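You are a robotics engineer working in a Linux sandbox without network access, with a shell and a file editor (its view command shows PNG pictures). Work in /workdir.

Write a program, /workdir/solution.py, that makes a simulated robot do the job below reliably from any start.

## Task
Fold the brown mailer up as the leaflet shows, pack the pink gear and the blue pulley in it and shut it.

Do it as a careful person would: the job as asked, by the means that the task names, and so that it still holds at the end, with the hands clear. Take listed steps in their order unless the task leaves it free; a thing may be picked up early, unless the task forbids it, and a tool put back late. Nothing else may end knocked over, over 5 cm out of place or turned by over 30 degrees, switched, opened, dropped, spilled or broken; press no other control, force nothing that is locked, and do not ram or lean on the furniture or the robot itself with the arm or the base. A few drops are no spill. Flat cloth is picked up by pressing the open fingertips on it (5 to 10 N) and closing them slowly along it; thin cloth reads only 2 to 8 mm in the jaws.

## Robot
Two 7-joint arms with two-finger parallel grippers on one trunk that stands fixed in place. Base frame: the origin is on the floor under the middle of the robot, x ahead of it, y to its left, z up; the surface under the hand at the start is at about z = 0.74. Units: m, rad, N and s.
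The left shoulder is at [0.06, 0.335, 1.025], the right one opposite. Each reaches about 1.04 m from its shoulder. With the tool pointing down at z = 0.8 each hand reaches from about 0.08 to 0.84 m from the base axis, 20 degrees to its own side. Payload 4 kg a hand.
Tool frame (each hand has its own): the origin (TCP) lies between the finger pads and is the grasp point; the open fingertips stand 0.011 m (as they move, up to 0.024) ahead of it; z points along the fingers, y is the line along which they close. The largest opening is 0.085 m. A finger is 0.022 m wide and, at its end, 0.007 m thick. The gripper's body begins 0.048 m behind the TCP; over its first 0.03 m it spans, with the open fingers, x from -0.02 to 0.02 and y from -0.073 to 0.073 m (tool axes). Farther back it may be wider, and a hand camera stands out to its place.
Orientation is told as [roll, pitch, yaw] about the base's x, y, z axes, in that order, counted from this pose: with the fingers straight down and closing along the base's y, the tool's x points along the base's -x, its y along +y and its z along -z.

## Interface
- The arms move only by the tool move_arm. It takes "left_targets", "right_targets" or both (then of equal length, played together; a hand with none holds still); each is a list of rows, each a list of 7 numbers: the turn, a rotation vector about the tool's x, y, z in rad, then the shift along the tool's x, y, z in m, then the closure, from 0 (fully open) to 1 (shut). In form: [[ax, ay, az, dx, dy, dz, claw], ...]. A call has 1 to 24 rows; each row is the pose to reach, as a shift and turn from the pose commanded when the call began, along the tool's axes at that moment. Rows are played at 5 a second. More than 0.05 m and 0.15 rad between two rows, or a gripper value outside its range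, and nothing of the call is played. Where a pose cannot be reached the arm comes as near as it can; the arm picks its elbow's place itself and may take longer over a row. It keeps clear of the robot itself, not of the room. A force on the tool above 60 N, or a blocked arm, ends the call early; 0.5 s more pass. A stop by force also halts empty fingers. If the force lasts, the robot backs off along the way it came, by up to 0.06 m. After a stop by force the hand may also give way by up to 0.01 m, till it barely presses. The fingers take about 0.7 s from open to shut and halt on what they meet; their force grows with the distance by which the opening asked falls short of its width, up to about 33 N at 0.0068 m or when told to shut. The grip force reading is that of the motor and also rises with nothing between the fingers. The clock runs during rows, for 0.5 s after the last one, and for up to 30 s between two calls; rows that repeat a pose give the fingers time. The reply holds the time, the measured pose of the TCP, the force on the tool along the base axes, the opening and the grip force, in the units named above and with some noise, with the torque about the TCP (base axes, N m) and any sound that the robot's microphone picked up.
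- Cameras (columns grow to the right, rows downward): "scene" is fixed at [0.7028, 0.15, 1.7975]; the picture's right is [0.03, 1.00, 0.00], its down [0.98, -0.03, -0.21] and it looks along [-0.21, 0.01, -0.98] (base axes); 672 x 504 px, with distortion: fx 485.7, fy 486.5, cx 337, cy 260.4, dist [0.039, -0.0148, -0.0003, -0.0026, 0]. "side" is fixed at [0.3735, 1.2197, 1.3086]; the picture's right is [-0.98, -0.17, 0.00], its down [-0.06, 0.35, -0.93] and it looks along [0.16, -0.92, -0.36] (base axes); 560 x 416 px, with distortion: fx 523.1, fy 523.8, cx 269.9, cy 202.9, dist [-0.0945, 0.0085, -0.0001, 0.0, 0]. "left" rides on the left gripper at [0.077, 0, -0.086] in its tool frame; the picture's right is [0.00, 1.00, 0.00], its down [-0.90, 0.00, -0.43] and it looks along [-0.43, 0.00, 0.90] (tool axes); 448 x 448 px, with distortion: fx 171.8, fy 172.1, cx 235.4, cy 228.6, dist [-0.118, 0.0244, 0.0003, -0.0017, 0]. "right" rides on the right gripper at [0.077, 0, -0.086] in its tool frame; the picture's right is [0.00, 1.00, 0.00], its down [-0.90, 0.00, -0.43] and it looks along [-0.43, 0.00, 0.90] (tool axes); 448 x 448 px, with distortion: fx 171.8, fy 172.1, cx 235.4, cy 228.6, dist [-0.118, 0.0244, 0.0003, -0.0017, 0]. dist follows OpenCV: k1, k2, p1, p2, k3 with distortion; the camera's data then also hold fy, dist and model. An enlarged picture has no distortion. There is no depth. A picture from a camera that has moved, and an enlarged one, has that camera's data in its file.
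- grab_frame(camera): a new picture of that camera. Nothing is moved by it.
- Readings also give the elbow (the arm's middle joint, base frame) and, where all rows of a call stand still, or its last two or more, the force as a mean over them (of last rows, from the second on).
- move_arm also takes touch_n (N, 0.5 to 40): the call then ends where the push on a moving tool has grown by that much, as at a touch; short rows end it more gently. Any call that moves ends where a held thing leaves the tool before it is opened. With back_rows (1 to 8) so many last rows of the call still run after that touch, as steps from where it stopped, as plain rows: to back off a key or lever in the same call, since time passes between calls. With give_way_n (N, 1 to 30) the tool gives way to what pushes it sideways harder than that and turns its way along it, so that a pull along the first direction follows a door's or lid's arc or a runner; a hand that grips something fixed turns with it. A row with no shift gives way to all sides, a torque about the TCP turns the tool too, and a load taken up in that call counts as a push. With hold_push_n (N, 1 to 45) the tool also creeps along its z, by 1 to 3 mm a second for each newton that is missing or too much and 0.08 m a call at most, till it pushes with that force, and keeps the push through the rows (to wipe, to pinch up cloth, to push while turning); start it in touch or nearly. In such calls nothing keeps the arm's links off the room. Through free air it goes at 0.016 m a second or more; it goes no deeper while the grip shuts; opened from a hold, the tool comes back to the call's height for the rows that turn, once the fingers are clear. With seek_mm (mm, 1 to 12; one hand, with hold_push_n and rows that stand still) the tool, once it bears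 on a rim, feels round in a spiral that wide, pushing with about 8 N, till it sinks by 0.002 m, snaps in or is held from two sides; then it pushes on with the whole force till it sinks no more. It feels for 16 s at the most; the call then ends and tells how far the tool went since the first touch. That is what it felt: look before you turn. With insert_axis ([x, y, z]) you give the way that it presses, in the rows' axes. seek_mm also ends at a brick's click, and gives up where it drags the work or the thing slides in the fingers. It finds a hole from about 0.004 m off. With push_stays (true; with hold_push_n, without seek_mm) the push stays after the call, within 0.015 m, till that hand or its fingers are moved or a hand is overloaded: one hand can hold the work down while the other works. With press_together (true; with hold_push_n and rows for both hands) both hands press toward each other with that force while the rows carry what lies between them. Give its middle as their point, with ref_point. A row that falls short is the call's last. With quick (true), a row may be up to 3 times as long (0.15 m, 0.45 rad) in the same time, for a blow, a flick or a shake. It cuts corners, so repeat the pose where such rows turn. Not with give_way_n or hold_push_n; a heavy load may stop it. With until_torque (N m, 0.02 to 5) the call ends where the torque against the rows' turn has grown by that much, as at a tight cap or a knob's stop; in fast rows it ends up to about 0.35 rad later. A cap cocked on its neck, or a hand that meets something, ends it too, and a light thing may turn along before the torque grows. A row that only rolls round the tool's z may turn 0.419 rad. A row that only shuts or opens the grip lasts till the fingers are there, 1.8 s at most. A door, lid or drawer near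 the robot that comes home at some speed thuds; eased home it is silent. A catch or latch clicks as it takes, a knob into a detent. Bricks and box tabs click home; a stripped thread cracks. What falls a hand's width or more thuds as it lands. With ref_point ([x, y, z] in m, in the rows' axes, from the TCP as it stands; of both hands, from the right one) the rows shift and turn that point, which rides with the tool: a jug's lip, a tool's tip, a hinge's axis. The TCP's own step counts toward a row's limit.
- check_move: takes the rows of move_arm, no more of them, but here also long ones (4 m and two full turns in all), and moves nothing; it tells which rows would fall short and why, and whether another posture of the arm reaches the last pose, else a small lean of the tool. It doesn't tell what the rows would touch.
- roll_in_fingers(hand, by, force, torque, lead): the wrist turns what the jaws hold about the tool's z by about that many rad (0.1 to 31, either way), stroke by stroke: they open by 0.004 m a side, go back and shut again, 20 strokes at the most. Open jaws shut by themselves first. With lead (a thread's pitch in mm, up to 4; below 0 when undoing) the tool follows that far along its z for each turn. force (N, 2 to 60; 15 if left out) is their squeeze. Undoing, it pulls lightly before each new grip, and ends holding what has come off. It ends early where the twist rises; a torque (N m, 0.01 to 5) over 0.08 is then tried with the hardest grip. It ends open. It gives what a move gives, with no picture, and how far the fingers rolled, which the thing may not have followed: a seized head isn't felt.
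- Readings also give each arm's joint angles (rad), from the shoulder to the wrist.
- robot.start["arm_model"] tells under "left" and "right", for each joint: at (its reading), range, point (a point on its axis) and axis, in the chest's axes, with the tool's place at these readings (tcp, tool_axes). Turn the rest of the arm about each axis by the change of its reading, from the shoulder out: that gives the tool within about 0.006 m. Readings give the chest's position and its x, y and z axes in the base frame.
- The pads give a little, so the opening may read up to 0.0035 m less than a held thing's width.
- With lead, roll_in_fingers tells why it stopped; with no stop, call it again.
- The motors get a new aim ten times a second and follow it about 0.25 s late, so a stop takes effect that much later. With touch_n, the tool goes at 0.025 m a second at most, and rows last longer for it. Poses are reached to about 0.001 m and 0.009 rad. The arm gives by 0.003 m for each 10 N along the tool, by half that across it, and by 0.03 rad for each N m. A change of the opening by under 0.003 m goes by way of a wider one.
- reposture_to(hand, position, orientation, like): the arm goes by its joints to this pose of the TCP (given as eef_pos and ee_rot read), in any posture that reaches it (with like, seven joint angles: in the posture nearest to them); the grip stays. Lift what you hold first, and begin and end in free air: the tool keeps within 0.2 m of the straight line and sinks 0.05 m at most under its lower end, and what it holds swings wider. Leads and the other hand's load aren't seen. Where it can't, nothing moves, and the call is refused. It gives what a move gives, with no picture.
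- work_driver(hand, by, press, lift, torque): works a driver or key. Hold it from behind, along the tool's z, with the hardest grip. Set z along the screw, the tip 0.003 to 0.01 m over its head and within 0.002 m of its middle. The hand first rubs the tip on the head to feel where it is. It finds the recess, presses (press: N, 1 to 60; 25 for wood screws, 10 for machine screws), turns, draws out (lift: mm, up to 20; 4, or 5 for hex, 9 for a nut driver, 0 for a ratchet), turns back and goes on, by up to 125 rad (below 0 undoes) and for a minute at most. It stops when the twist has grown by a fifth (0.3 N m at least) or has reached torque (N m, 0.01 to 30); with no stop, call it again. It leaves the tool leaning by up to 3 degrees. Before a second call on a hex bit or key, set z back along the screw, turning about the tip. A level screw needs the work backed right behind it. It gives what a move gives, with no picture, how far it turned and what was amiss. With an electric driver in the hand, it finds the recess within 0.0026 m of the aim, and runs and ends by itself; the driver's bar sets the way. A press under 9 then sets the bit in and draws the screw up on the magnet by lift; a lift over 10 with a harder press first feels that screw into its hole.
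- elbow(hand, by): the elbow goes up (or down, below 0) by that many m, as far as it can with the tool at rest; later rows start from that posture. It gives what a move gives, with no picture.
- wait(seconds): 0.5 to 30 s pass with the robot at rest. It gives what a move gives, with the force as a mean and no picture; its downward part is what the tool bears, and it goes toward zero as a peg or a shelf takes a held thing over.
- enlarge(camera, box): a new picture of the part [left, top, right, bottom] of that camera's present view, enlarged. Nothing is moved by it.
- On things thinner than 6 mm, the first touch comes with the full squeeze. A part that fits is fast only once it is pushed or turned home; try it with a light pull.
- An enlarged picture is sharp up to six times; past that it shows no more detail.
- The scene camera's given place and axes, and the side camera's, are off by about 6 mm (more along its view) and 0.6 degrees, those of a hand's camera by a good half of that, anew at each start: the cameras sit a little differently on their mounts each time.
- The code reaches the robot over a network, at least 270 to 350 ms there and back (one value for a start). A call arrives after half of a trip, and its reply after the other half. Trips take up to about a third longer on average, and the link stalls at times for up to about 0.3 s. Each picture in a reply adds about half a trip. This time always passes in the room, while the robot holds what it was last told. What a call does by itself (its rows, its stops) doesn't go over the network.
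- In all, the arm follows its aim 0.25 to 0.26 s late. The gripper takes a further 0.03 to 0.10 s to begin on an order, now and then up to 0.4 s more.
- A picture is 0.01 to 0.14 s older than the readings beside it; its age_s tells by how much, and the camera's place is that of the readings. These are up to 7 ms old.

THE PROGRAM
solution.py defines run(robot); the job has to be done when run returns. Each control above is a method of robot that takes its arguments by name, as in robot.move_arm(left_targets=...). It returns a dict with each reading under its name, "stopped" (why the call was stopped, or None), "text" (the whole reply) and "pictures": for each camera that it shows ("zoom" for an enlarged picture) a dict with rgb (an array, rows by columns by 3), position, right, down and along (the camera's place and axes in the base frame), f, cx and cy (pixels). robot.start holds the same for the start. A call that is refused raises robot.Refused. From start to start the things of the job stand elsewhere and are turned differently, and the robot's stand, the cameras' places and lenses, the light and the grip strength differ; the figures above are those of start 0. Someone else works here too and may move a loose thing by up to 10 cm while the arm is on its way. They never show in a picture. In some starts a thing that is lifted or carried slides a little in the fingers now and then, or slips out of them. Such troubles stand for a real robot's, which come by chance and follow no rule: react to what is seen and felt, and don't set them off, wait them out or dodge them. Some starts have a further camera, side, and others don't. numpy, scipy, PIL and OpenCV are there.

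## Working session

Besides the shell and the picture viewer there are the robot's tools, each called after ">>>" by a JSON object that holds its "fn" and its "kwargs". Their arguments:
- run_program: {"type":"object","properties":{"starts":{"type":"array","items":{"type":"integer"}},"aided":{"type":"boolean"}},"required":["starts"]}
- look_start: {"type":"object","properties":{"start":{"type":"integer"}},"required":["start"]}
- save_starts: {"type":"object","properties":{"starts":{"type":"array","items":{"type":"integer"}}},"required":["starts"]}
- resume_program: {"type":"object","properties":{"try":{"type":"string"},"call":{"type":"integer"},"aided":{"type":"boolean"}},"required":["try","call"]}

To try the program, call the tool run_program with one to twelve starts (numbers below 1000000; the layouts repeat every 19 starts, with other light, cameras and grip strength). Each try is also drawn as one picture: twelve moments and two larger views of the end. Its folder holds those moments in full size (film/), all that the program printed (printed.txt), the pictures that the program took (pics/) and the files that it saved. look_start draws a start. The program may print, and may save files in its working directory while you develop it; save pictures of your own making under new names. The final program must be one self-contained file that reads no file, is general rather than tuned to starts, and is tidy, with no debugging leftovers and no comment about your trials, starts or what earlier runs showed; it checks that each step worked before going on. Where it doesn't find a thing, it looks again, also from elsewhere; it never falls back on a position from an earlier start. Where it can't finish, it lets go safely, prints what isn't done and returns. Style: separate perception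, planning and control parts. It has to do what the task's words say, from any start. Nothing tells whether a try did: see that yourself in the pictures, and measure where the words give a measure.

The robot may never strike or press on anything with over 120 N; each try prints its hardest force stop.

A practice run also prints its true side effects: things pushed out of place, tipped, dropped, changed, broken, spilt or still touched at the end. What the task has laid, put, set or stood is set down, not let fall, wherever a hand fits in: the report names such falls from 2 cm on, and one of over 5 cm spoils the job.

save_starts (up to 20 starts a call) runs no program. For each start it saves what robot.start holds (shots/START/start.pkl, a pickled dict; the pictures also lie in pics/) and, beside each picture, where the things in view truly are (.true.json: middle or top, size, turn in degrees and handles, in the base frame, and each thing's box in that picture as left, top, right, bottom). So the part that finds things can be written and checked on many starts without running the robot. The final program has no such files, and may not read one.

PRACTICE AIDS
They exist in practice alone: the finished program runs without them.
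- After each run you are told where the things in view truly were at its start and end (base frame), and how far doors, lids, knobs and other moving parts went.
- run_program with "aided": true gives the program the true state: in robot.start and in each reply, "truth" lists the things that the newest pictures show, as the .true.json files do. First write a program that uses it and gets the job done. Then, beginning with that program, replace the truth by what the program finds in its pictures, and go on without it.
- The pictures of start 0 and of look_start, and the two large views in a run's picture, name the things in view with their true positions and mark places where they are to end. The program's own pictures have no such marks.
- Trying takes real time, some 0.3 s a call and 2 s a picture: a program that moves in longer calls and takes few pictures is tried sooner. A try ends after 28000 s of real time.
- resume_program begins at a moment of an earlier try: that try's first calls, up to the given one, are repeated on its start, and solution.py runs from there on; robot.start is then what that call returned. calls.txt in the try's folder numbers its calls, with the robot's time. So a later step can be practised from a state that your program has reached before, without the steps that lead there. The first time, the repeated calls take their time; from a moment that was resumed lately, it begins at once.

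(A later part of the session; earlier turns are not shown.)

>>> {"fn": "run_program", "kwargs": {"starts": [0,1,3,7,10,4,8,11], "aided": true}}

```text
start 0: the program ran to its end; ended at 673 s after 345 calls; force stops 0; side effects: none; picture: runs/075_start0/film.png
truly, at the start (base frame, m): brown mailer middle [0.48, -0.02, 0.741], turned -23.0 degrees; pink gear middle [0.491, 0.316, 0.748], turned -117.0 degrees; brown mailer inside top [0.482, -0.017, 0.743], turned -23.0 degrees; blue pulley middle [0.46, -0.273, 0.748], turned -47.0 degrees; brown mailer right front ear middle [0.548, -0.136, 0.741], turned to -0.0 degrees (shut 90.0, open 0.0); brown mailer front wall middle [0.448, -0.096, 0.741], turned to 0.0 degrees (shut 90.0, open 0.0); brown mailer left lid wing middle [0.452, 0.168, 0.741], turned to 0.0 degrees (shut 90.0, open 0.0); brown mailer left back ear middle [0.412, 0.096, 0.741], turned to 0.0 degrees (shut 90.0, open 0.0); brown mailer right outer wall middle [0.59, -0.067, 0.741], turned to -0.0 degrees (shut 90.0, open 0.0); brown mailer right wall top middle [0.621, -0.08, 0.741], turned to -0.0 degrees (shut 90.0, open 0.0); brown mailer lid middle [0.543, 0.129, 0.741], turned to -0.0 degrees (shut 90.0, open 0.0); brown mailer right inner wall middle [0.651, -0.093, 0.741], turned to -0.0 degrees (shut 90.0, open 0.0); brown mailer back wall middle [0.512, 0.055, 0.741], turned to -0.0 degrees (shut 90.0, open 0.0); refill coil middle [0.58, -0.405, 0.761], turned -90.0 degrees; brown mailer tuck flap middle [0.573, 0.2, 0.741], turned to -0.0 degrees (shut 90.0, open 0.0); humidity meter middle [0.43, -0.39, 0.748], turned -90.0 degrees
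truly, at the end (base frame, m): brown mailer middle [0.47, -0.062, 0.741], turned -88.0 degrees; pink gear middle [0.478, -0.025, 0.751], turned 169.0 degrees; brown mailer inside top [0.474, -0.062, 0.743], turned -88.0 degrees; blue pulley middle [0.471, -0.098, 0.751], turned 16.0 degrees; humidity meter middle [0.43, -0.39, 0.748], turned -90.0 degrees; cooling fan middle [0.395, 0.415, 0.75], turned -100.0 degrees; heat sink middle [0.47, 0.385, 0.746], turned -85.0 degrees; brown mailer right wall top middle [0.474, -0.147, 0.803], turned to 85.4 degrees (shut 90.0, open 0.0); desiccant pod middle [0.42, -0.48, 0.768], turned -90.0 degrees; heat sink middle [0.47, 0.445, 0.746], turned -98.0 degrees; brown mailer right front ear middle [0.441, -0.148, 0.773], turned to 89.4 degrees (shut 90.0, open 0.0); heat sink middle [0.53, 0.385, 0.746], turned -93.0 degrees; brown mailer right outer wall middle [0.474, -0.151, 0.772], turned to 89.6 degrees (shut 90.0, open 0.0); brown mailer right lid wing middle [0.475, -0.139, 0.778], turned to 89.0 degrees (shut 90.0, open 0.0); brown mailer right inner wall middle [0.474, -0.143, 0.773], turned to 93.9 degrees (shut 90.0, open 0.0); heat sink middle [0.53, 0.445, 0.746], turned -76.0 degrees
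truly, parts that move: brown mailer right front ear turns from 90 (shut) to 0 (open) degrees: -0 at the start, -33.2 to 144.4 on the way, 89.4 at the end; brown mailer front wall turns from 90 (shut) to 0 (open) degrees: 0 at the start, 0 to 150 on the way, 83 at the end; brown mailer left lid wing turns from 90 (shut) to 0 (open) degrees: 0 at the start, 0 to 172 on the way, 103.2 at the end; brown mailer left back ear turns from 90 (shut) to 0 (open) degrees: 0 at the start, 0 to 151.9 on the way, 89.5 at the end; brown mailer right outer wall turns from 90 (shut) to 0 (open) degrees: -0 at the start, -3.5 to 90.4 on the way, 89.6 at the end; brown mailer right wall top turns from 90 (shut) to 0 (open) degrees: -0 at the start, -0.4 to 92.5 on the way, 85.4 at the end; brown mailer lid turns from 90 (shut) to 0 (open) degrees: -0 at the start, -5.7 to 91.4 on the way, 91.4 at the end; brown mailer right inner wall turns from 90 (shut) to 0 (open) degrees: -0 at the start, -1.1 to 109 on the way, 93.9 at the end
Setback while trying to shut the lid: INJECTED.
finished

start 1: the program ran to its end; ended at 749 s after 415 calls; force stops 0; side effects: none; picture: runs/075_start1/film.png
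truly, at the start (base frame, m): brown mailer middle [0.442, -0.028, 0.741], turned -79.0 degrees; pink gear middle [0.668, 0.164, 0.748], turned -8.0 degrees; brown mailer inside top [0.446, -0.027, 0.743], turned -79.0 degrees; blue pulley middle [0.696, -0.239, 0.748], turned 82.0 degrees; brown mailer left back ear middle [0.5, 0.094, 0.741], turned to 0.0 degrees (shut 90.0, open 0.0); brown mailer left lid wing middle [0.581, 0.102, 0.741], turned to 0.0 degrees (shut 90.0, open 0.0); brown mailer left wall top middle [0.412, 0.122, 0.741], turned to -0.0 degrees (shut 90.0, open 0.0); brown mailer left inner wall middle [0.405, 0.154, 0.741], turned to -0.0 degrees (shut 90.0, open 0.0); brown mailer left outer wall middle [0.418, 0.089, 0.741], turned to -0.0 degrees (shut 90.0, open 0.0); brown mailer back wall middle [0.522, -0.011, 0.741], turned to -0.0 degrees (shut 90.0, open 0.0); brown mailer lid middle [0.601, 0.005, 0.741], turned to -0.0 degrees (shut 90.0, open 0.0); heat sink middle [0.48, 0.335, 0.746], turned -93.0 degrees; brown mailer right inner wall middle [0.479, -0.21, 0.741], turned to -0.0 degrees (shut 90.0, open 0.0); brown mailer right wall top middle [0.472, -0.177, 0.741], turned to -0.0 degrees (shut 90.0, open 0.0); brown mailer left front ear middle [0.342, 0.062, 0.741], turned to -0.0 degrees (shut 90.0, open 0.0); heat sink middle [0.42, 0.335, 0.746], turned -85.0 degrees
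truly, at the end (base frame, m): brown mailer middle [0.465, -0.053, 0.741], turned -91.0 degrees; pink gear middle [0.482, -0.013, 0.751], turned 128.0 degrees; brown mailer inside top [0.469, -0.053, 0.743], turned -91.0 degrees; blue pulley middle [0.477, -0.085, 0.751], turned 82.0 degrees; heat sink middle [0.42, 0.335, 0.746], turned -85.0 degrees; cooling fan middle [0.345, 0.365, 0.75], turned -100.0 degrees; heat sink middle [0.48, 0.335, 0.746], turned -93.0 degrees; heat sink middle [0.42, 0.395, 0.746], turned -98.0 degrees; humidity meter middle [0.38, -0.44, 0.748], turned -90.0 degrees; heat sink middle [0.48, 0.395, 0.746], turned -76.0 degrees; refill coil middle [0.53, -0.455, 0.761], turned -90.0 degrees; brown mailer right wall top middle [0.464, -0.138, 0.803], turned to 87.9 degrees (shut 90.0, open 0.0); desiccant pod middle [0.37, -0.53, 0.768], turned -90.0 degrees; wireless module middle [0.545, 0.395, 0.746], turned -83.0 degrees; brown mailer right front ear middle [0.432, -0.137, 0.773], turned to 89.4 degrees (shut 90.0, open 0.0); brown mailer right outer wall middle [0.464, -0.141, 0.772], turned to 89.5 degrees (shut 90.0, open 0.0)
truly, parts that move: brown mailer left back ear turns from 90 (shut) to 0 (open) degrees: 0 at the start, -0.3 to 154.7 on the way, 89.5 at the end; brown mailer left lid wing turns from 90 (shut) to 0 (open) degrees: 0 at the start, -1.4 to 172 on the way, 103.2 at the end; brown mailer left wall top turns from 90 (shut) to 0 (open) degrees: -0 at the start, -0.6 to 98.4 on the way, 87.5 at the end; brown mailer left inner wall turns from 90 (shut) to 0 (open) degrees: -0 at the start, -1.8 to 105.2 on the way, 91.8 at the end; brown mailer left outer wall turns from 90 (shut) to 0 (open) degrees: -0 at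 the start, -2.5 to 90.5 on the way, 89.5 at the end; brown mailer back wall turns from 90 (shut) to 0 (open) degrees: -0 at the start, -0.6 to 129.7 on the way, 91.3 at the end; brown mailer lid turns from 90 (shut) to 0 (open) degrees: -0 at the start, -1.3 to 91.4 on the way, 91.4 at the end; brown mailer right inner wall turns from 90 (shut) to 0 (open) degrees: -0 at the start, -0.2 to 109.2 on the way, 91.4 at the end
Setback while trying to pack the pink gear: the pink gear is not between the fingers.
Setback while trying to shut the lid: INJECTED.
finished

start 3: the program ran to its end; ended at 756 s after 421 calls; force stops 0; side effects: none; picture: runs/075_start3/film.png
truly, at the start (base frame, m): brown mailer middle [0.488, -0.082, 0.741], turned -58.0 degrees; pink gear middle [0.369, 0.232, 0.748], turned 98.0 degrees; brown mailer inside top [0.491, -0.08, 0.743], turned -58.0 degrees; blue pulley middle [0.483, -0.364, 0.748], turned 163.0 degrees; brown mailer left lid wing middle [0.572, 0.088, 0.741], turned to 0.0 degrees (shut 90.0, open 0.0); brown mailer left back ear middle [0.499, 0.052, 0.741], turned to 0.0 degrees (shut 90.0, open 0.0); heat sink middle [0.48, 0.285, 0.746], turned -93.0 degrees; brown mailer right front ear middle [0.477, -0.216, 0.741], turned to -0.0 degrees (shut 90.0, open 0.0); brown mailer left inner wall middle [0.389, 0.075, 0.741], turned to -0.0 degrees (shut 90.0, open 0.0); brown mailer left wall top middle [0.406, 0.047, 0.741], turned to -0.0 degrees (shut 90.0, open 0.0); heat sink middle [0.42, 0.285, 0.746], turned -85.0 degrees; brown mailer left outer wall middle [0.424, 0.018, 0.741], turned to -0.0 degrees (shut 90.0, open 0.0); brown mailer lid middle [0.625, 0.004, 0.741], turned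 to -0.0 degrees (shut 90.0, open 0.0); brown mailer right wall top middle [0.57, -0.212, 0.741], turned to -0.0 degrees (shut 90.0, open 0.0); brown mailer right inner wall middle [0.587, -0.239, 0.741], turned to -0.0 degrees (shut 90.0, open 0.0); wireless module middle [0.545, 0.345, 0.746], turned -83.0 degrees
truly, at the end (base frame, m): brown mailer middle [0.468, -0.06, 0.741], turned -86.0 degrees; pink gear middle [0.485, -0.018, 0.751], turned 21.0 degrees; brown mailer inside top [0.472, -0.06, 0.743], turned -86.0 degrees; blue pulley middle [0.478, -0.089, 0.751], turned 74.0 degrees; heat sink middle [0.42, 0.285, 0.746], turned -85.0 degrees; cooling fan middle [0.345, 0.315, 0.75], turned -100.0 degrees; heat sink middle [0.42, 0.345, 0.746], turned -98.0 degrees; heat sink middle [0.48, 0.285, 0.746], turned -93.0 degrees; heat sink middle [0.48, 0.345, 0.746], turned -76.0 degrees; humidity meter middle [0.38, -0.49, 0.748], turned -90.0 degrees; wireless module middle [0.545, 0.345, 0.746], turned -83.0 degrees; refill coil middle [0.53, -0.505, 0.761], turned -90.0 degrees; brown mailer right wall top middle [0.474, -0.145, 0.803], turned to 87.4 degrees (shut 90.0, open 0.0); desiccant pod middle [0.37, -0.58, 0.768], turned -90.0 degrees; brown mailer right front ear middle [0.441, -0.147, 0.773], turned to 89.4 degrees (shut 90.0, open 0.0); brown mailer right outer wall middle [0.474, -0.148, 0.772], turned to 89.5 degrees (shut 90.0, open 0.0)
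truly, parts that move: brown mailer left lid wing turns from 90 (shut) to 0 (open) degrees: 0 at the start, -0.2 to 172 on the way, 103.2 at the end; brown mailer left back ear turns from 90 (shut) to 0 (open) degrees: 0 at the start, 0 to 150.7 on the way, 89.5 at the end; brown mailer right front ear turns from 90 (shut) to 0 (open) degrees: -0 at the start, -34 to 142.6 on the way, 89.4 at the end; brown mailer left inner wall turns from 90 (shut) to 0 (open) degrees: -0 at the start, -0.7 to 109 on the way, 95.1 at the end; brown mailer left wall top turns from 90 (shut) to 0 (open) degrees: -0 at the start, -0.1 to 97.8 on the way, 84.2 at the end; brown mailer left outer wall turns from 90 (shut) to 0 (open) degrees: -0 at the start, -4.8 to 90.4 on the way, 89.6 at the end; brown mailer lid turns from 90 (shut) to 0 (open) degrees: -0 at the start, -0.3 to 91.4 on the way, 91.4 at the end; brown mailer right wall top turns from 90 (shut) to 0 (open) degrees: -0 at the start, -0.5 to 98.1 on the way, 87.4 at the end
Setback while trying to stand the front and back walls up: INJECTED.
Setback while trying to pack the blue pulley: the blue pulley is not between the fingers.
Setback while trying to shut the lid: INJECTED.
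finished

start 7: the program ran to its end; ended at 873 s after 458 calls; force stops 0; side effects: none; picture: runs/075_start7/film.png
truly, at the start (base frame, m): brown mailer middle [0.617, 0.019, 0.741], turned -146.0 degrees; pink gear middle [0.475, 0.304, 0.748], turned 144.0 degrees; brown mailer inside top [0.619, 0.015, 0.743], turned -146.0 degrees; blue pulley middle [0.519, -0.222, 0.748], turned 173.0 degrees; brown mailer front wall middle [0.571, 0.086, 0.741], turned to 0.0 degrees (shut 90.0, open 0.0); brown mailer right inner wall middle [0.463, -0.086, 0.741], turned to -0.0 degrees (shut 90.0, open 0.0); brown mailer right wall top middle [0.491, -0.067, 0.741], turned to -0.0 degrees (shut 90.0, open 0.0); brown mailer left front ear middle [0.661, 0.145, 0.741], turned to -0.0 degrees (shut 90.0, open 0.0); brown mailer right front ear middle [0.483, 0.025, 0.741], turned to -0.0 degrees (shut 90.0, open 0.0); heat sink middle [0.53, 0.385, 0.746], turned -93.0 degrees; heat sink middle [0.47, 0.385, 0.746], turned -85.0 degrees; brown mailer right outer wall middle [0.519, -0.048, 0.741], turned to -0.0 degrees (shut 90.0, open 0.0); brown mailer right back ear middle [0.573, -0.108, 0.741], turned to 0.0 degrees (shut 90.0, open 0.0); cooling fan middle [0.395, 0.415, 0.75], turned -100.0 degrees; brown mailer right lid wing middle [0.626, -0.172, 0.741], turned to 0.0 degrees (shut 90.0, open 0.0); heat sink middle [0.53, 0.445, 0.746], turned -76.0 degrees
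truly, at the end (base frame, m): brown mailer middle [0.449, 0.02, 0.741], turned -87.0 degrees; pink gear middle [0.467, 0.064, 0.751], turned 64.0 degrees; brown mailer inside top [0.453, 0.02, 0.743], turned -87.0 degrees; blue pulley middle [0.468, -0.01, 0.751], turned -107.0 degrees; humidity meter middle [0.43, -0.39, 0.748], turned -90.0 degrees; cooling fan middle [0.395, 0.415, 0.75], turned -100.0 degrees; heat sink middle [0.47, 0.385, 0.746], turned -85.0 degrees; desiccant pod middle [0.42, -0.48, 0.768], turned -90.0 degrees; heat sink middle [0.47, 0.445, 0.746], turned -98.0 degrees; heat sink middle [0.53, 0.385, 0.746], turned -93.0 degrees; brown mailer left wall top middle [0.445, 0.105, 0.803], turned to 84.2 degrees (shut 90.0, open 0.0); heat sink middle [0.53, 0.445, 0.746], turned -76.0 degrees; refill coil middle [0.58, -0.405, 0.761], turned -90.0 degrees; brown mailer left outer wall middle [0.445, 0.108, 0.772], turned to 89.6 degrees (shut 90.0, open 0.0); brown mailer left front ear middle [0.412, 0.103, 0.773], turned to 89.4 degrees (shut 90.0, open 0.0); brown mailer right wall top middle [0.453, -0.065, 0.803], turned to 88.1 degrees (shut 90.0, open 0.0)
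truly, parts that move: brown mailer front wall turns from 90 (shut) to 0 (open) degrees: 0 at the start, 0 to 150.5 on the way, 83.1 at the end; brown mailer right inner wall turns from 90 (shut) to 0 (open) degrees: -0 at the start, -1.6 to 109.4 on the way, 91.2 at the end; brown mailer right wall top turns from 90 (shut) to 0 (open) degrees: -0 at the start, -1.2 to 98.5 on the way, 88.1 at the end; brown mailer left front ear turns from 90 (shut) to 0 (open) degrees: -0 at the start, -35.5 to 147.2 on the way, 89.4 at the end; brown mailer right front ear turns from 90 (shut) to 0 (open) degrees: -0 at the start, -35.5 to 142.6 on the way, 89.4 at the end; brown mailer right outer wall turns from 90 (shut) to 0 (open) degrees: -0 at the start, -3.7 to 90.5 on the way, 89.5 at the end; brown mailer right back ear turns from 90 (shut) to 0 (open) degrees: 0 at the start, -0.2 to 149.5 on the way, 89.5 at the end; brown mailer right lid wing turns from 90 (shut) to 0 (open) degrees: 0 at the start, 0 to 172 on the way, 103.2 at the end
Setback while trying to stand the front and back walls up: INJECTED.
Setback while trying to shut the lid: INJECTED.
finished

start 10: the program ran to its end; ended at 717 s after 398 calls; force stops 0; side effects: none; picture: runs/075_start10/film.png
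truly, at the start (base frame, m): brown mailer middle [0.697, 0.01, 0.741], turned 126.0 degrees; pink gear middle [0.671, 0.27, 0.748], turned -151.0 degrees; brown mailer inside top [0.694, 0.008, 0.743], turned 126.0 degrees; blue pulley middle [0.664, -0.3, 0.748], turned -176.0 degrees; brown mailer tuck flap middle [0.503, -0.13, 0.741], turned to -0.0 degrees (shut 90.0, open 0.0); brown mailer left lid wing middle [0.623, -0.165, 0.741], turned to 0.0 degrees (shut 90.0, open 0.0); brown mailer lid middle [0.565, -0.085, 0.741], turned to -0.0 degrees (shut 90.0, open 0.0); humidity meter middle [0.63, -0.39, 0.748], turned -90.0 degrees; brown mailer right lid wing middle [0.507, -0.005, 0.741], turned to 0.0 degrees (shut 90.0, open 0.0); brown mailer left back ear middle [0.695, -0.124, 0.741], turned to 0.0 degrees (shut 90.0, open 0.0); desiccant pod middle [0.62, -0.48, 0.768], turned -90.0 degrees; brown mailer back wall middle [0.63, -0.038, 0.741], turned to -0.0 degrees (shut 90.0, open 0.0); brown mailer right back ear middle [0.569, 0.05, 0.741], turned to 0.0 degrees (shut 90.0, open 0.0); fan bracket middle [0.605, 0.605, 0.745], turned -87.0 degrees; refill coil middle [0.78, -0.405, 0.761], turned -90.0 degrees; brown mailer left outer wall middle [0.767, -0.086, 0.741], turned to -0.0 degrees (shut 90.0, open 0.0)
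truly, at the end (base frame, m): brown mailer middle [0.602, 0.054, 0.741], turned -91.0 degrees; pink gear middle [0.621, 0.099, 0.751], turned -178.0 degrees; brown mailer inside top [0.606, 0.054, 0.743], turned -91.0 degrees; blue pulley middle [0.619, 0.026, 0.751], turned -89.0 degrees; cooling fan middle [0.595, 0.415, 0.75], turned -100.0 degrees; brown mailer left wall top middle [0.603, 0.139, 0.803], turned to 84.7 degrees (shut 90.0, open 0.0); brown mailer left front ear middle [0.57, 0.14, 0.773], turned to 89.4 degrees (shut 90.0, open 0.0); humidity meter middle [0.63, -0.39, 0.748], turned -90.0 degrees; desiccant pod middle [0.62, -0.48, 0.768], turned -90.0 degrees; brown mailer left outer wall middle [0.603, 0.142, 0.772], turned to 89.6 degrees (shut 90.0, open 0.0); brown mailer left inner wall middle [0.603, 0.135, 0.773], turned to 94.6 degrees (shut 90.0, open 0.0); brown mailer left lid wing middle [0.604, 0.128, 0.778], turned to 96.8 degrees (shut 90.0, open 0.0); heat sink middle [0.67, 0.385, 0.746], turned -85.0 degrees; brown mailer left back ear middle [0.631, 0.139, 0.77], turned to 89.5 degrees (shut 90.0, open 0.0); heat sink middle [0.67, 0.445, 0.746], turned -98.0 degrees; brown mailer front wall middle [0.547, 0.055, 0.771], turned to 82.8 degrees (shut 90.0, open 0.0)
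truly, parts that move: brown mailer tuck flap turns from 90 (shut) to 0 (open) degrees: -0 at the start, -0 to 107.4 on the way, 88 at the end; brown mailer left lid wing turns from 90 (shut) to 0 (open) degrees: 0 at the start, -0.3 to 172 on the way, 96.8 at the end; brown mailer lid turns from 90 (shut) to 0 (open) degrees: -0 at the start, -0.2 to 91.4 on the way, 91.4 at the end; brown mailer right lid wing turns from 90 (shut) to 0 (open) degrees: 0 at the start, 0 to 172 on the way, 103.2 at the end; brown mailer left back ear turns from 90 (shut) to 0 (open) degrees: 0 at the start, -0.6 to 142.4 on the way, 89.5 at the end; brown mailer back wall turns from 90 (shut) to 0 (open) degrees: -0 at the start, -1.7 to 129.6 on the way, 91.3 at the end; brown mailer right back ear turns from 90 (shut) to 0 (open) degrees: 0 at the start, -0.2 to 151.4 on the way, 89.5 at the end; brown mailer left outer wall turns from 90 (shut) to 0 (open) degrees: -0 at the start, -4.6 to 89.9 on the way, 89.6 at the end
Setback while trying to shut the lid: INJECTED.
finished

start 4: the program ran to its end; ended at 908 s after 477 calls; force stops 0; side effects: none; picture: runs/075_start4/film.png
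truly, at the start (base frame, m): brown mailer middle [0.432, 0.0, 0.741], turned -79.0 degrees; pink gear middle [0.36, 0.316, 0.748], turned 160.0 degrees; brown mailer inside top [0.436, 0.001, 0.743], turned -79.0 degrees; blue pulley middle [0.333, -0.246, 0.748], turned 138.0 degrees; brown mailer right wall top middle [0.461, -0.15, 0.741], turned to -0.0 degrees (shut 90.0, open 0.0); brown mailer right outer wall middle [0.454, -0.117, 0.741], turned to -0.0 degrees (shut 90.0, open 0.0); brown mailer right inner wall middle [0.467, -0.182, 0.741], turned to -0.0 degrees (shut 90.0, open 0.0); brown mailer right front ear middle [0.373, -0.121, 0.741], turned to -0.0 degrees (shut 90.0, open 0.0); brown mailer right back ear middle [0.531, -0.09, 0.741], turned to 0.0 degrees (shut 90.0, open 0.0); brown mailer left inner wall middle [0.396, 0.183, 0.741], turned to -0.0 degrees (shut 90.0, open 0.0); brown mailer left wall top middle [0.403, 0.15, 0.741], turned to -0.0 degrees (shut 90.0, open 0.0); brown mailer left back ear middle [0.49, 0.121, 0.741], turned to 0.0 degrees (shut 90.0, open 0.0); brown mailer front wall middle [0.351, -0.015, 0.741], turned to 0.0 degrees (shut 90.0, open 0.0); brown mailer left outer wall middle [0.409, 0.117, 0.741], turned to -0.0 degrees (shut 90.0, open 0.0); brown mailer left lid wing middle [0.572, 0.128, 0.741], turned to 0.0 degrees (shut 90.0, open 0.0); heat sink middle [0.48, 0.435, 0.746], turned -93.0 degrees
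truly, at the end (base frame, m): brown mailer middle [0.472, -0.274, 0.77], turned -40.0 degrees; pink gear middle [0.443, -0.223, 0.762], turned -179.0 degrees; brown mailer inside top [0.474, -0.271, 0.771], turned -40.0 degrees; blue pulley middle [0.412, -0.259, 0.761], turned -71.0 degrees; brown mailer tuck flap middle [0.412, -0.282, 0.89], turned to 59.8 degrees (shut 90.0, open 0.0); brown mailer lid middle [0.458, -0.241, 0.862], turned to 42.6 degrees (shut 90.0, open 0.0); brown mailer right lid wing middle [0.504, -0.3, 0.871], turned to 103.7 degrees (shut 90.0, open 0.0); brown mailer right wall top middle [0.519, -0.313, 0.856], turned to 88.6 degrees (shut 90.0, open 0.0); brown mailer left lid wing middle [0.398, -0.212, 0.824], turned to 98.8 degrees (shut 90.0, open 0.0); brown mailer front wall middle [0.43, -0.31, 0.798], turned to 83.5 degrees (shut 90.0, open 0.0); brown mailer right front ear middle [0.506, -0.344, 0.827], turned to 89.4 degrees (shut 90.0, open 0.0); brown mailer right inner wall middle [0.524, -0.317, 0.826], turned to 90.8 degrees (shut 90.0, open 0.0); brown mailer right outer wall middle [0.529, -0.321, 0.828], turned to 89.5 degrees (shut 90.0, open 0.0); brown mailer left wall top middle [0.395, -0.21, 0.8], turned to 86.6 degrees (shut 90.0, open 0.0); brown mailer right back ear middle [0.545, -0.298, 0.825], turned to 89.4 degrees (shut 90.0, open 0.0); brown mailer back wall middle [0.497, -0.228, 0.799], turned to 90.9 degrees (shut 90.0, open 0.0)
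truly, parts that move: brown mailer right wall top turns from 90 (shut) to 0 (open) degrees: -0 at the start, -0.4 to 97.9 on the way, 88.6 at the end; brown mailer right outer wall turns from 90 (shut) to 0 (open) degrees: -0 at the start, -3.5 to 90.4 on the way, 89.5 at the end; brown mailer right inner wall turns from 90 (shut) to 0 (open) degrees: -0 at the start, -0.7 to 108 on the way, 90.8 at the end; brown mailer right front ear turns from 90 (shut) to 0 (open) degrees: -0 at the start, -31.2 to 142.3 on the way, 89.4 at the end; brown mailer right back ear turns from 90 (shut) to 0 (open) degrees: 0 at the start, -0.8 to 153.6 on the way, 89.4 at the end; brown mailer left inner wall turns from 90 (shut) to 0 (open) degrees: -0 at the start, -0.1 to 109.2 on the way, 92.7 at the end; brown mailer left wall top turns from 90 (shut) to 0 (open) degrees: -0 at the start, -0.1 to 98.3 on the way, 86.6 at the end; brown mailer left back ear turns from 90 (shut) to 0 (open) degrees: 0 at the start, 0 to 152.8 on the way, 89.5 at the end
Setback while trying to fold the first side: INJECTED.
Setback while trying to shut the lid: INJECTED.
Setback while trying to shut the lid: the lid does not stay shut.
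Setback while trying to shut the lid: the mailer does not look as expected.
Setback while trying to shut the lid: the mailer does not look as expected.
FAILED shut the lid

start 8: the program ran to its end; ended at 844 s after 467 calls; force stops 0; side effects: none; picture: runs/075_start8/film.png
truly, at the start (base frame, m): brown mailer middle [0.351, -0.033, 0.741], turned -54.0 degrees; pink gear middle [0.445, 0.259, 0.748], turned 57.0 degrees; brown mailer inside top [0.354, -0.03, 0.743], turned -54.0 degrees; blue pulley middle [0.495, -0.288, 0.748], turned 24.0 degrees; brown mailer left lid wing middle [0.424, 0.143, 0.741], turned to 0.0 degrees (shut 90.0, open 0.0); brown mailer tuck flap middle [0.544, 0.108, 0.741], turned to -0.0 degrees (shut 90.0, open 0.0); refill coil middle [0.48, -0.405, 0.761], turned -90.0 degrees; brown mailer lid middle [0.482, 0.063, 0.741], turned to -0.0 degrees (shut 90.0, open 0.0); brown mailer right inner wall middle [0.46, -0.183, 0.741], turned to -0.0 degrees (shut 90.0, open 0.0); brown mailer left back ear middle [0.353, 0.102, 0.741], turned to 0.0 degrees (shut 90.0, open 0.0); brown mailer right wall top middle [0.441, -0.156, 0.741], turned to -0.0 degrees (shut 90.0, open 0.0); heat sink middle [0.43, 0.385, 0.746], turned -93.0 degrees; humidity meter middle [0.33, -0.39, 0.748], turned -90.0 degrees; brown mailer back wall middle [0.417, 0.016, 0.741], turned to -0.0 degrees (shut 90.0, open 0.0); brown mailer right outer wall middle [0.421, -0.129, 0.741], turned to -0.0 degrees (shut 90.0, open 0.0); heat sink middle [0.37, 0.385, 0.746], turned -85.0 degrees
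truly, at the end (base frame, m): brown mailer middle [0.531, 0.04, 0.741], turned -53.0 degrees; pink gear middle [0.522, 0.082, 0.751], turned 67.0 degrees; brown mailer inside top [0.534, 0.042, 0.743], turned -53.0 degrees; blue pulley middle [0.563, 0.024, 0.751], turned 153.0 degrees; heat sink middle [0.37, 0.385, 0.746], turned -85.0 degrees; heat sink middle [0.43, 0.385, 0.746], turned -93.0 degrees; refill coil middle [0.48, -0.405, 0.761], turned -90.0 degrees; humidity meter middle [0.33, -0.39, 0.748], turned -90.0 degrees; heat sink middle [0.37, 0.445, 0.746], turned -98.0 degrees; heat sink middle [0.43, 0.445, 0.746], turned -76.0 degrees; brown mailer left lid wing middle [0.516, 0.124, 0.854], turned to 91.3 degrees (shut 90.0, open 0.0); cooling fan middle [0.295, 0.415, 0.75], turned -100.0 degrees; wireless module middle [0.495, 0.445, 0.746], turned -83.0 degrees; desiccant pod middle [0.32, -0.48, 0.768], turned -90.0 degrees; brown mailer left wall top middle [0.48, 0.108, 0.803], turned to 88.9 degrees (shut 90.0, open 0.0); brown mailer tuck flap middle [0.566, 0.066, 0.919], turned to 55.3 degrees (shut 90.0, open 0.0)
truly, parts that move: brown mailer left lid wing turns from 90 (shut) to 0 (open) degrees: 0 at the start, -0.5 to 153.8 on the way, 91.3 at the end; brown mailer tuck flap turns from 90 (shut) to 0 (open) degrees: -0 at the start, -0 to 109.9 on the way, 55.3 at the end; brown mailer lid turns from 90 (shut) to 0 (open) degrees: -0 at the start, -0.2 to 3.6 on the way, -0.2 at the end; brown mailer right inner wall turns from 90 (shut) to 0 (open) degrees: -0 at the start, -0 to 108.7 on the way, 94.6 at the end; brown mailer left back ear turns from 90 (shut) to 0 (open) degrees: 0 at the start, 0 to 154.6 on the way, 89.4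 at the end; brown mailer right wall top turns from 90 (shut) to 0 (open) degrees: -0 at the start, -0 to 97.2 on the way, 84.7 at the end; brown mailer back wall turns from 90 (shut) to 0 (open) degrees: -0 at the start, -0.7 to 129.9 on the way, 85.5 at the end; brown mailer right outer wall turns from 90 (shut) to 0 (open) degrees: -0 at the start, -4.6 to 90.2 on the way, 89.5 at the end
Setback while trying to fold the second side: INJECTED.
Setback while trying to shut the lid: INJECTED.
Setback while trying to shut the lid: the fingers missed the wing.
Setback while trying to shut the lid: an arm cannot follow its way.
Setback while letting go: an arm cannot follow its way.
Setback while trying to shut the lid: an arm cannot follow its way.
Setback while letting go: an arm cannot follow its way.
FAILED shut the lid

start 11: the program ran to its end; ended at 756 s after 409 calls; force stops 0; side effects: none; picture: runs/075_start11/film.png
truly, at the start (base frame, m): brown mailer middle [0.411, -0.061, 0.741], turned -100.0 degrees; pink gear middle [0.571, 0.196, 0.748], turned 41.0 degrees; brown mailer inside top [0.414, -0.062, 0.743], turned -100.0 degrees; blue pulley middle [0.483, -0.286, 0.748], turned 120.0 degrees; brown mailer right back ear middle [0.471, -0.181, 0.741], turned to 0.0 degrees (shut 90.0, open 0.0); brown mailer right lid wing middle [0.553, -0.187, 0.741], turned to 0.0 degrees (shut 90.0, open 0.0); brown mailer right wall top middle [0.384, -0.211, 0.741], turned to -0.0 degrees (shut 90.0, open 0.0); brown mailer right inner wall middle [0.378, -0.244, 0.741], turned to -0.0 degrees (shut 90.0, open 0.0); brown mailer right outer wall middle [0.39, -0.178, 0.741], turned to -0.0 degrees (shut 90.0, open 0.0);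 brown mailer left inner wall middle [0.443, 0.122, 0.741], turned to -0.0 degrees (shut 90.0, open 0.0); brown mailer left wall top middle [0.437, 0.09, 0.741], turned to -0.0 degrees (shut 90.0, open 0.0); brown mailer left back ear middle [0.509, 0.031, 0.741], turned to 0.0 degrees (shut 90.0, open 0.0); brown mailer back wall middle [0.491, -0.075, 0.741], turned to -0.0 degrees (shut 90.0, open 0.0); brown mailer left outer wall middle [0.431, 0.056, 0.741], turned to -0.0 degrees (shut 90.0, open 0.0); brown mailer lid middle [0.57, -0.089, 0.741], turned to -0.0 degrees (shut 90.0, open 0.0); brown mailer left lid wing middle [0.588, 0.008, 0.741], turned to 0.0 degrees (shut 90.0, open 0.0)
truly, at the end (base frame, m): brown mailer middle [0.469, -0.062, 0.741], turned -87.0 degrees; pink gear middle [0.484, -0.02, 0.751], turned 15.0 degrees; brown mailer inside top [0.473, -0.062, 0.743], turned -87.0 degrees; blue pulley middle [0.478, -0.091, 0.751], turned 154.0 degrees; heat sink middle [0.43, 0.285, 0.746], turned -93.0 degrees; heat sink middle [0.37, 0.285, 0.746], turned -85.0 degrees; heat sink middle [0.43, 0.345, 0.746], turned -76.0 degrees; heat sink middle [0.37, 0.345, 0.746], turned -98.0 degrees; cooling fan middle [0.295, 0.315, 0.75], turned -100.0 degrees; wireless module middle [0.495, 0.345, 0.746], turned -83.0 degrees; refill coil middle [0.48, -0.505, 0.761], turned -90.0 degrees; humidity meter middle [0.33, -0.49, 0.748], turned -90.0 degrees; brown mailer right wall top middle [0.473, -0.147, 0.803], turned to 88.7 degrees (shut 90.0, open 0.0); desiccant pod middle [0.32, -0.58, 0.768], turned -90.0 degrees; brown mailer right front ear middle [0.441, -0.148, 0.773], turned to 89.4 degrees (shut 90.0, open 0.0); brown mailer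 right outer wall middle [0.474, -0.15, 0.772], turned to 89.5 degrees (shut 90.0, open 0.0)
truly, parts that move: brown mailer right back ear turns from 90 (shut) to 0 (open) degrees: 0 at the start, 0 to 150.7 on the way, 89.5 at the end; brown mailer right lid wing turns from 90 (shut) to 0 (open) degrees: 0 at the start, -0.8 to 154.8 on the way, 89.1 at the end; brown mailer right wall top turns from 90 (shut) to 0 (open) degrees: -0 at the start, -0.6 to 98.6 on the way, 88.7 at the end; brown mailer right inner wall turns from 90 (shut) to 0 (open) degrees: -0 at the start, -1.1 to 102.9 on the way, 90.7 at the end; brown mailer right outer wall turns from 90 (shut) to 0 (open) degrees: -0 at the start, -3.7 to 90.4 on the way, 89.5 at the end; brown mailer left inner wall turns from 90 (shut) to 0 (open) degrees: -0 at the start, -0 to 109 on the way, 92.2 at the end; brown mailer left wall top turns from 90 (shut) to 0 (open) degrees: -0 at the start, -0.1 to 97.9 on the way, 87.1 at the end; brown mailer left back ear turns from 90 (shut) to 0 (open) degrees: 0 at the start, -0.9 to 153.2 on the way, 89.5 at the end
Setback while trying to shut the lid: INJECTED.
finished
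```

```bash
cd /workdir/my; sed -n '/^== 8/,$p' /workdir/runs/075_start8/log.txt | sed -n '/INJECT/,$p' | grep -v 'out of reach' | cut -c1-190 | head -24; echo; sed -n '/^== 8/,$p' /workdir/runs/075_start4/log.txt | sed -n '/INJECT/,$p' | grep -v 'out of reach' | cut -c1-190 | head -62
```

```text
!! INJECT self.go(-s, *[on_tuck(-s, lid, a) for a setback
!! SETBACK INJECTED
370 withdraw:659>let_go:93 l[-27 17 194] m[2 -6 3] tf=62 gear[-39 18 12] pull[31 16 12]
371 withdraw:661>stand_by:99 l[-269 -91 251]w60.6 m[2 -6 3] tf=56
372 reposture left [-0.96 0.31 -1.20 1.83 0.32 1.21 2.63] [0 -0.6 -0.1]
373 let_go:91>release:76 r[50 52 136]w70.6 m[-3 -3 4] l=1 rlw=117 gear[-39 17 11] pull[31 15 11]
374 let_go:91>release:78 r[157 58 159]w70.6 m[-3 -3 4] rlw=104
375 withdraw:661>stand_by:99 r[393 -60 249]w60.4 m[-3 -3 4]
376 reposture right [-0.93 0.32 -1.20 1.83 0.31 1.22 2.60] [-0.2 0.1 -0.3]
377 shut_lid:616>lid_angle:603 l[-200 -24 149] r[199 -26 150] m[-3 -3 4]
380 FIT shut_lid:616>lid_angle:604 ag0.95 err[-0.3 -3.3 -0.3] front=88 back=91 rwing=83 lwing=86 |
380 FIT shut_lid:616>lid_angle:604 ag0.95 err[-0.5 -3.2 -0.4] front=85 lwing=85 |
383 FIT wing_angl:609>gauge:130 ag0.93 err[-0.6 -3.1 -0.5] lwing=31 |
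386 FIT wing_angl:609>gauge:130 ag0.93 err[-0.5 -3.0 -0.4] rwing=40 |
387 fold_wing:570>hover:136 l[-162 54 173]w70.0 r[199 -25 150] m[0 -3 0]
390 FIT fold_wing:570>hover:137 ag0.73 err[0.3 -4.2 -0.4] front=89 rwing=36 lwing=32 |
391 fold_wing:571>pinch:48 l[-152 55 168]w70.0 m[0 -4 0]
392 fold_wing:571>pinch:49 l[-63 54 126]w70.7 m[10 -3 0] llw=105 gear[-40 18 11] pull[30 15 11]
393 fold_wing:571>pinch:52 l[-62 54 128]w3.5 m[19 -3 3] llw=153 gear[-39 17 11] pull[31 15 11]
394 fold_wing:572>fold_wing:536 r[193 90 147] m[20 -3 4]
395 fold_wing:572>fold_wing:537 r[119 76 122] m[20 -3 4]
396 fold_wing:572>fold_wing:538 r[57 22 115]j56=-0.5,-0.07 m[21 -1 5] rlw=140 pull[31 15 11]
397 fold_wing:572>fold_wing:539 r[47 35 115]j56=-0.4,-0.44 m[25 5 9] rlw=149 gear[-40 17 11] pull[31 15 11]
399 fold_wing:572>fold_wing:541 r[132 19 132] m[27 8 11] llw=150 rlw=104 gear[-39 18 11] pull[31 16 11]

!! INJECT self.go_both({-s: [on_tuck(-s, a, 120) setback
!! SETBACK INJECTED
372 withdraw:659>let_go:93 l[-32 -48 111] m[0 6 -1] fw=85 tf=102 gear[-40 17 12] pull[29 13 12]
373 withdraw:661>stand_by:99 l[-298 -83 251]w60.5 m[1 6 -2] bw=91
374 reposture left [-1.04 0.33 -1.21 1.83 0.33 1.22 2.70] [0.4 -0.5 0]
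375 let_go:91>release:76 r[49 -14 92]w32.1j56=0.7,-0.06 m[-2 6 -3] l=54 rlw=131 tf=64 pull[29 12 11]
376 let_go:91>release:78 r[156 -35 105]w32.0 m[57 -17 -6] l=37 rlw=104 gear[-45 18 11] pull[28 13 11]
377 withdraw:661>stand_by:99 r[362 -65 250]w60.0 m[57 -17 -6]
378 reposture right [-0.85 0.32 -1.19 1.83 0.31 1.21 2.53] [-0.3 0.2 0.1]
379 shut_lid:616>lid_angle:603 l[-199 -25 150] r[200 -26 150] m[57 -17 -6]
382 FIT shut_lid:616>lid_angle:604 ag0.44 err[68.6 -0.1 -0.2] front=75 back=90 lid=49 tuck=80 |
382 FIT shut_lid:616>lid_angle:604 ag0.99 err[0.8 -1.2 0] back=92 lid=36 lwing=86 tuck=67 |
382 FIT shut_lid:616>lid_angle:604 ag1.00 err[0.8 -1.3 -0.1] lid=36 lwing=85 tuck=66 |
385 FIT wing_angl:609>gauge:130 ag1.00 err[0.7 -1.3 0] lwing=85 |
388 FIT wing_angl:609>gauge:130 ag1.00 err[0.7 -1.3 -0.1]  |
389 fold_wing:564>clamp_win:552 l[-150 -8 129]w41.9 r[150 -8 129]w42.3
390 fold_wing:564>clamp_win:553 l[-92 -1 119]w41.9 r[91 -1 119]w42.3j56=0.1,0.06
391 fold_wing:564>clamp_win:555 l[-49 10 123]F[-2 -1 1]w7.6 r[49 10 123]w9.5j56=0.1,-0.03 m[6 9 1] llw=170 rlw=170 gear[-45 19 11] pull[30 14 11]
392 fold_wing:564>clamp_win:556 l[-48 11 124]F[-2 1 2]w5.9 r[48 11 124]F[2 1 4]w8.0j56=0.1,-0.03 m[8 8 0] llw=172 l=34
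393 fold_wing:565>release:76 l[-48 10 122]F[-2 -1 0]w35.8 rF[3 2 3] m[7 8 0] llw=138
394 fold_wing:565>release:78 l[-146 -1 140]w35.8 rF[1 1 4] m[7 8 0] llw=98
395 shut_lid:622>lead_tuck:582 l[-280 35 241] rF[0 0 5] m[7 7 0]
396 lead_tuck:583>carry_mai:83 r[-9 24 124]F[2 0 6]w8.0 m[-50 15 8] gear[-45 20 12] pull[29 15 12]
397 shut_lid:622>lead_tuck:584 l[-32 7 234] rF[1 -1 4] m[7 6 0]
400 FIT wing_angl:609>gauge:130 ag0.99 err[0.8 0.2 0.3] front=86 lid=33 rwing=173 tuck=70 |
400 FIT wing_angl:609>gauge:130 ag0.99 err[0.8 0.3 0.3] rwing=174 lwing=88 |
401 shut_lid:622>lead_tuck:587 l[20 7 187]F[1 -2 0]
402 shut_lid:622>lead_tuck:588 l[19 -31 126]F[-1 -3 8] tilt4 l=39 tf=107
404 shut_lid:622>lead_tuck:591 l[13 -51 72]F[0 -3 3] r[42 -18 93]F[-1 4 12]w7.5j56=0.4,-0.02 m[2 7 -3] l=64 gear[-45 19 13] pull[29 14 13]
405 shut_lid:622>lead_tuck:595 l[7 -1 118] rF[-1 3 11] m[1 5 -2] tf=101
406 shut_lid:622>lead_tuck:596 l[7 -9 101]F[1 1 2] rF[0 2 12] m[1 5 -2] gear[-45 18 14]
407 lead_tuck:597>release:76 r[42 -21 91]F[1 -1 7]w13.2j56=0.5,0.02 m[-1 2 -2] rbe=91 rlw=162 rwt=83 gear[-45 18 12] pull[29 15 11]
408 lead_tuck:597>release:78 r[83 -28 92]F[-1 1 1]w14.0 m[37 -7 0] fw=83 rlw=160 gear[-45 19 12] pull[29 14 12]
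409 shut_lid:622>lead_tuck:598 r[201 -25 150] m[54 -22 7] l=49 rlw=103 tf=61 gear[-46 24 11] pull[37 20 11]
412 FIT shut_lid:622>lead_tuck:599 ag0.41 err[53.8 0.1 -1.5] front=76 back=89 lid=62 |
412 FIT shut_lid:622>lead_tuck:599 ag0.89 err[0.7 -1.3 -0.5] front=83 lid=48 rwing=89 |
414 shut_lid:625 l[7 -27 68]F[-1 4 14] m[26 -42 6] l=84 tf=37 gear[-46 25 11] pull[41 24 11]
416 shut_lid:628 l[7 -25 130] m[25 -49 7] l=50 tf=51 gear[-46 26 11] pull[42 24 11]
417 shut_lid:630>lid_angle:603 l[-201 -26 150] r[200 -25 149] m[25 -49 7]
420 FIT shut_lid:630>lid_angle:604 ag0.24 err[1.3 -31.8 1.2] front=87 back=93 lid=64 |
420 FIT shut_lid:630>lid_angle:604 ag0.92 err[0.6 -1.2 0.1] front=84 lid=62 |
420 FIT shut_lid:630>lid_angle:604 ag0.91 err[0.5 -1.2 0.1] lid=51 lwing=86 |
!! SETBACK the lid does not stay shut
421 withdraw:659>let_go:93 l[-249 55 202]
422 withdraw:661>stand_by:99 l[-381 87 251]w60.8
423 reposture left [-1.04 0.33 -1.22 1.83 0.33 1.22 2.69] [0 -0.5 -0.1]
424 withdraw:659>let_go:93 r[208 -3 203]
425 withdraw:661>stand_by:99 r[256 -83 251]w60.4
426 reposture right [-0.84 0.32 -1.19 1.82 0.31 1.22 2.53] [-0.2 -0.4 0]
427 shut_lid:616>lid_angle:603 l[-199 -24 150] r[200 -25 151]
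430 FIT shut_lid:616>lid_angle:604 ag0.88 err[0.6 -1.4 0] front=78 lid=50 |
433 FIT wing_angl:609>gauge:130 ag0.89 err[0.6 -1.8 -0.2] front=79 |
436 FIT wing_angl:609>gauge:130 ag0.89 err[0.6 -1.8 -0.1]  |
438 fold_wing:564>clamp_win:552 l[-158 17 114]w43.0j56=0.8,-0.17 r[151 -22 114]w43.0
439 fold_wing:564>clamp_win:553 l[-88 13 106]w43.0j56=0.7,-0.53 r[91 -13 106]w43.0
440 fold_wing:564>clamp_win:555 l[-46 6 112]F[-2 1 0]w6.8j56=0.6,-0.72 r[48 -3 112]F[2 0 3]w10.4 m[16 3 2] tilt4 llw=158 l=48 rlw=172 gear[-45 25 21]t4 pull[45 24 15]t4
441 fold_wing:564>clamp_win:556 l[-46 5 111]F[-2 0 0]w3.9j56=0.6,-0.72 r[48 -2 112]F[1 1 3]w10.4 m[17 3 3] tilt3 llw=172
442 fold_wing:565>release:76 l[-46 5 112]w36.1j56=0.6,-0.73 m[17 3 3] tilt3 llw=125 gear[-45 25 18]t3
443 fold_wing:565>release:78 l[-148 24 125]w36.1j56=0.8,-0.24 m[17 3 3] tilt3 llw=100
444 shut_lid:622>lead_tuck:582 l[-280 34 241] m[17 3 3] tilt3
445 lead_tuck:583>carry_mai:83 r[-26 65 111]w10.4j56=0.2,0.06 m[-52 78 -12] tilt2 gear[-46 24 17] pull[44 25 13]
446 shut_lid:622>lead_tuck:584 l[-35 -19 219] m[18 2 3] tilt2
```

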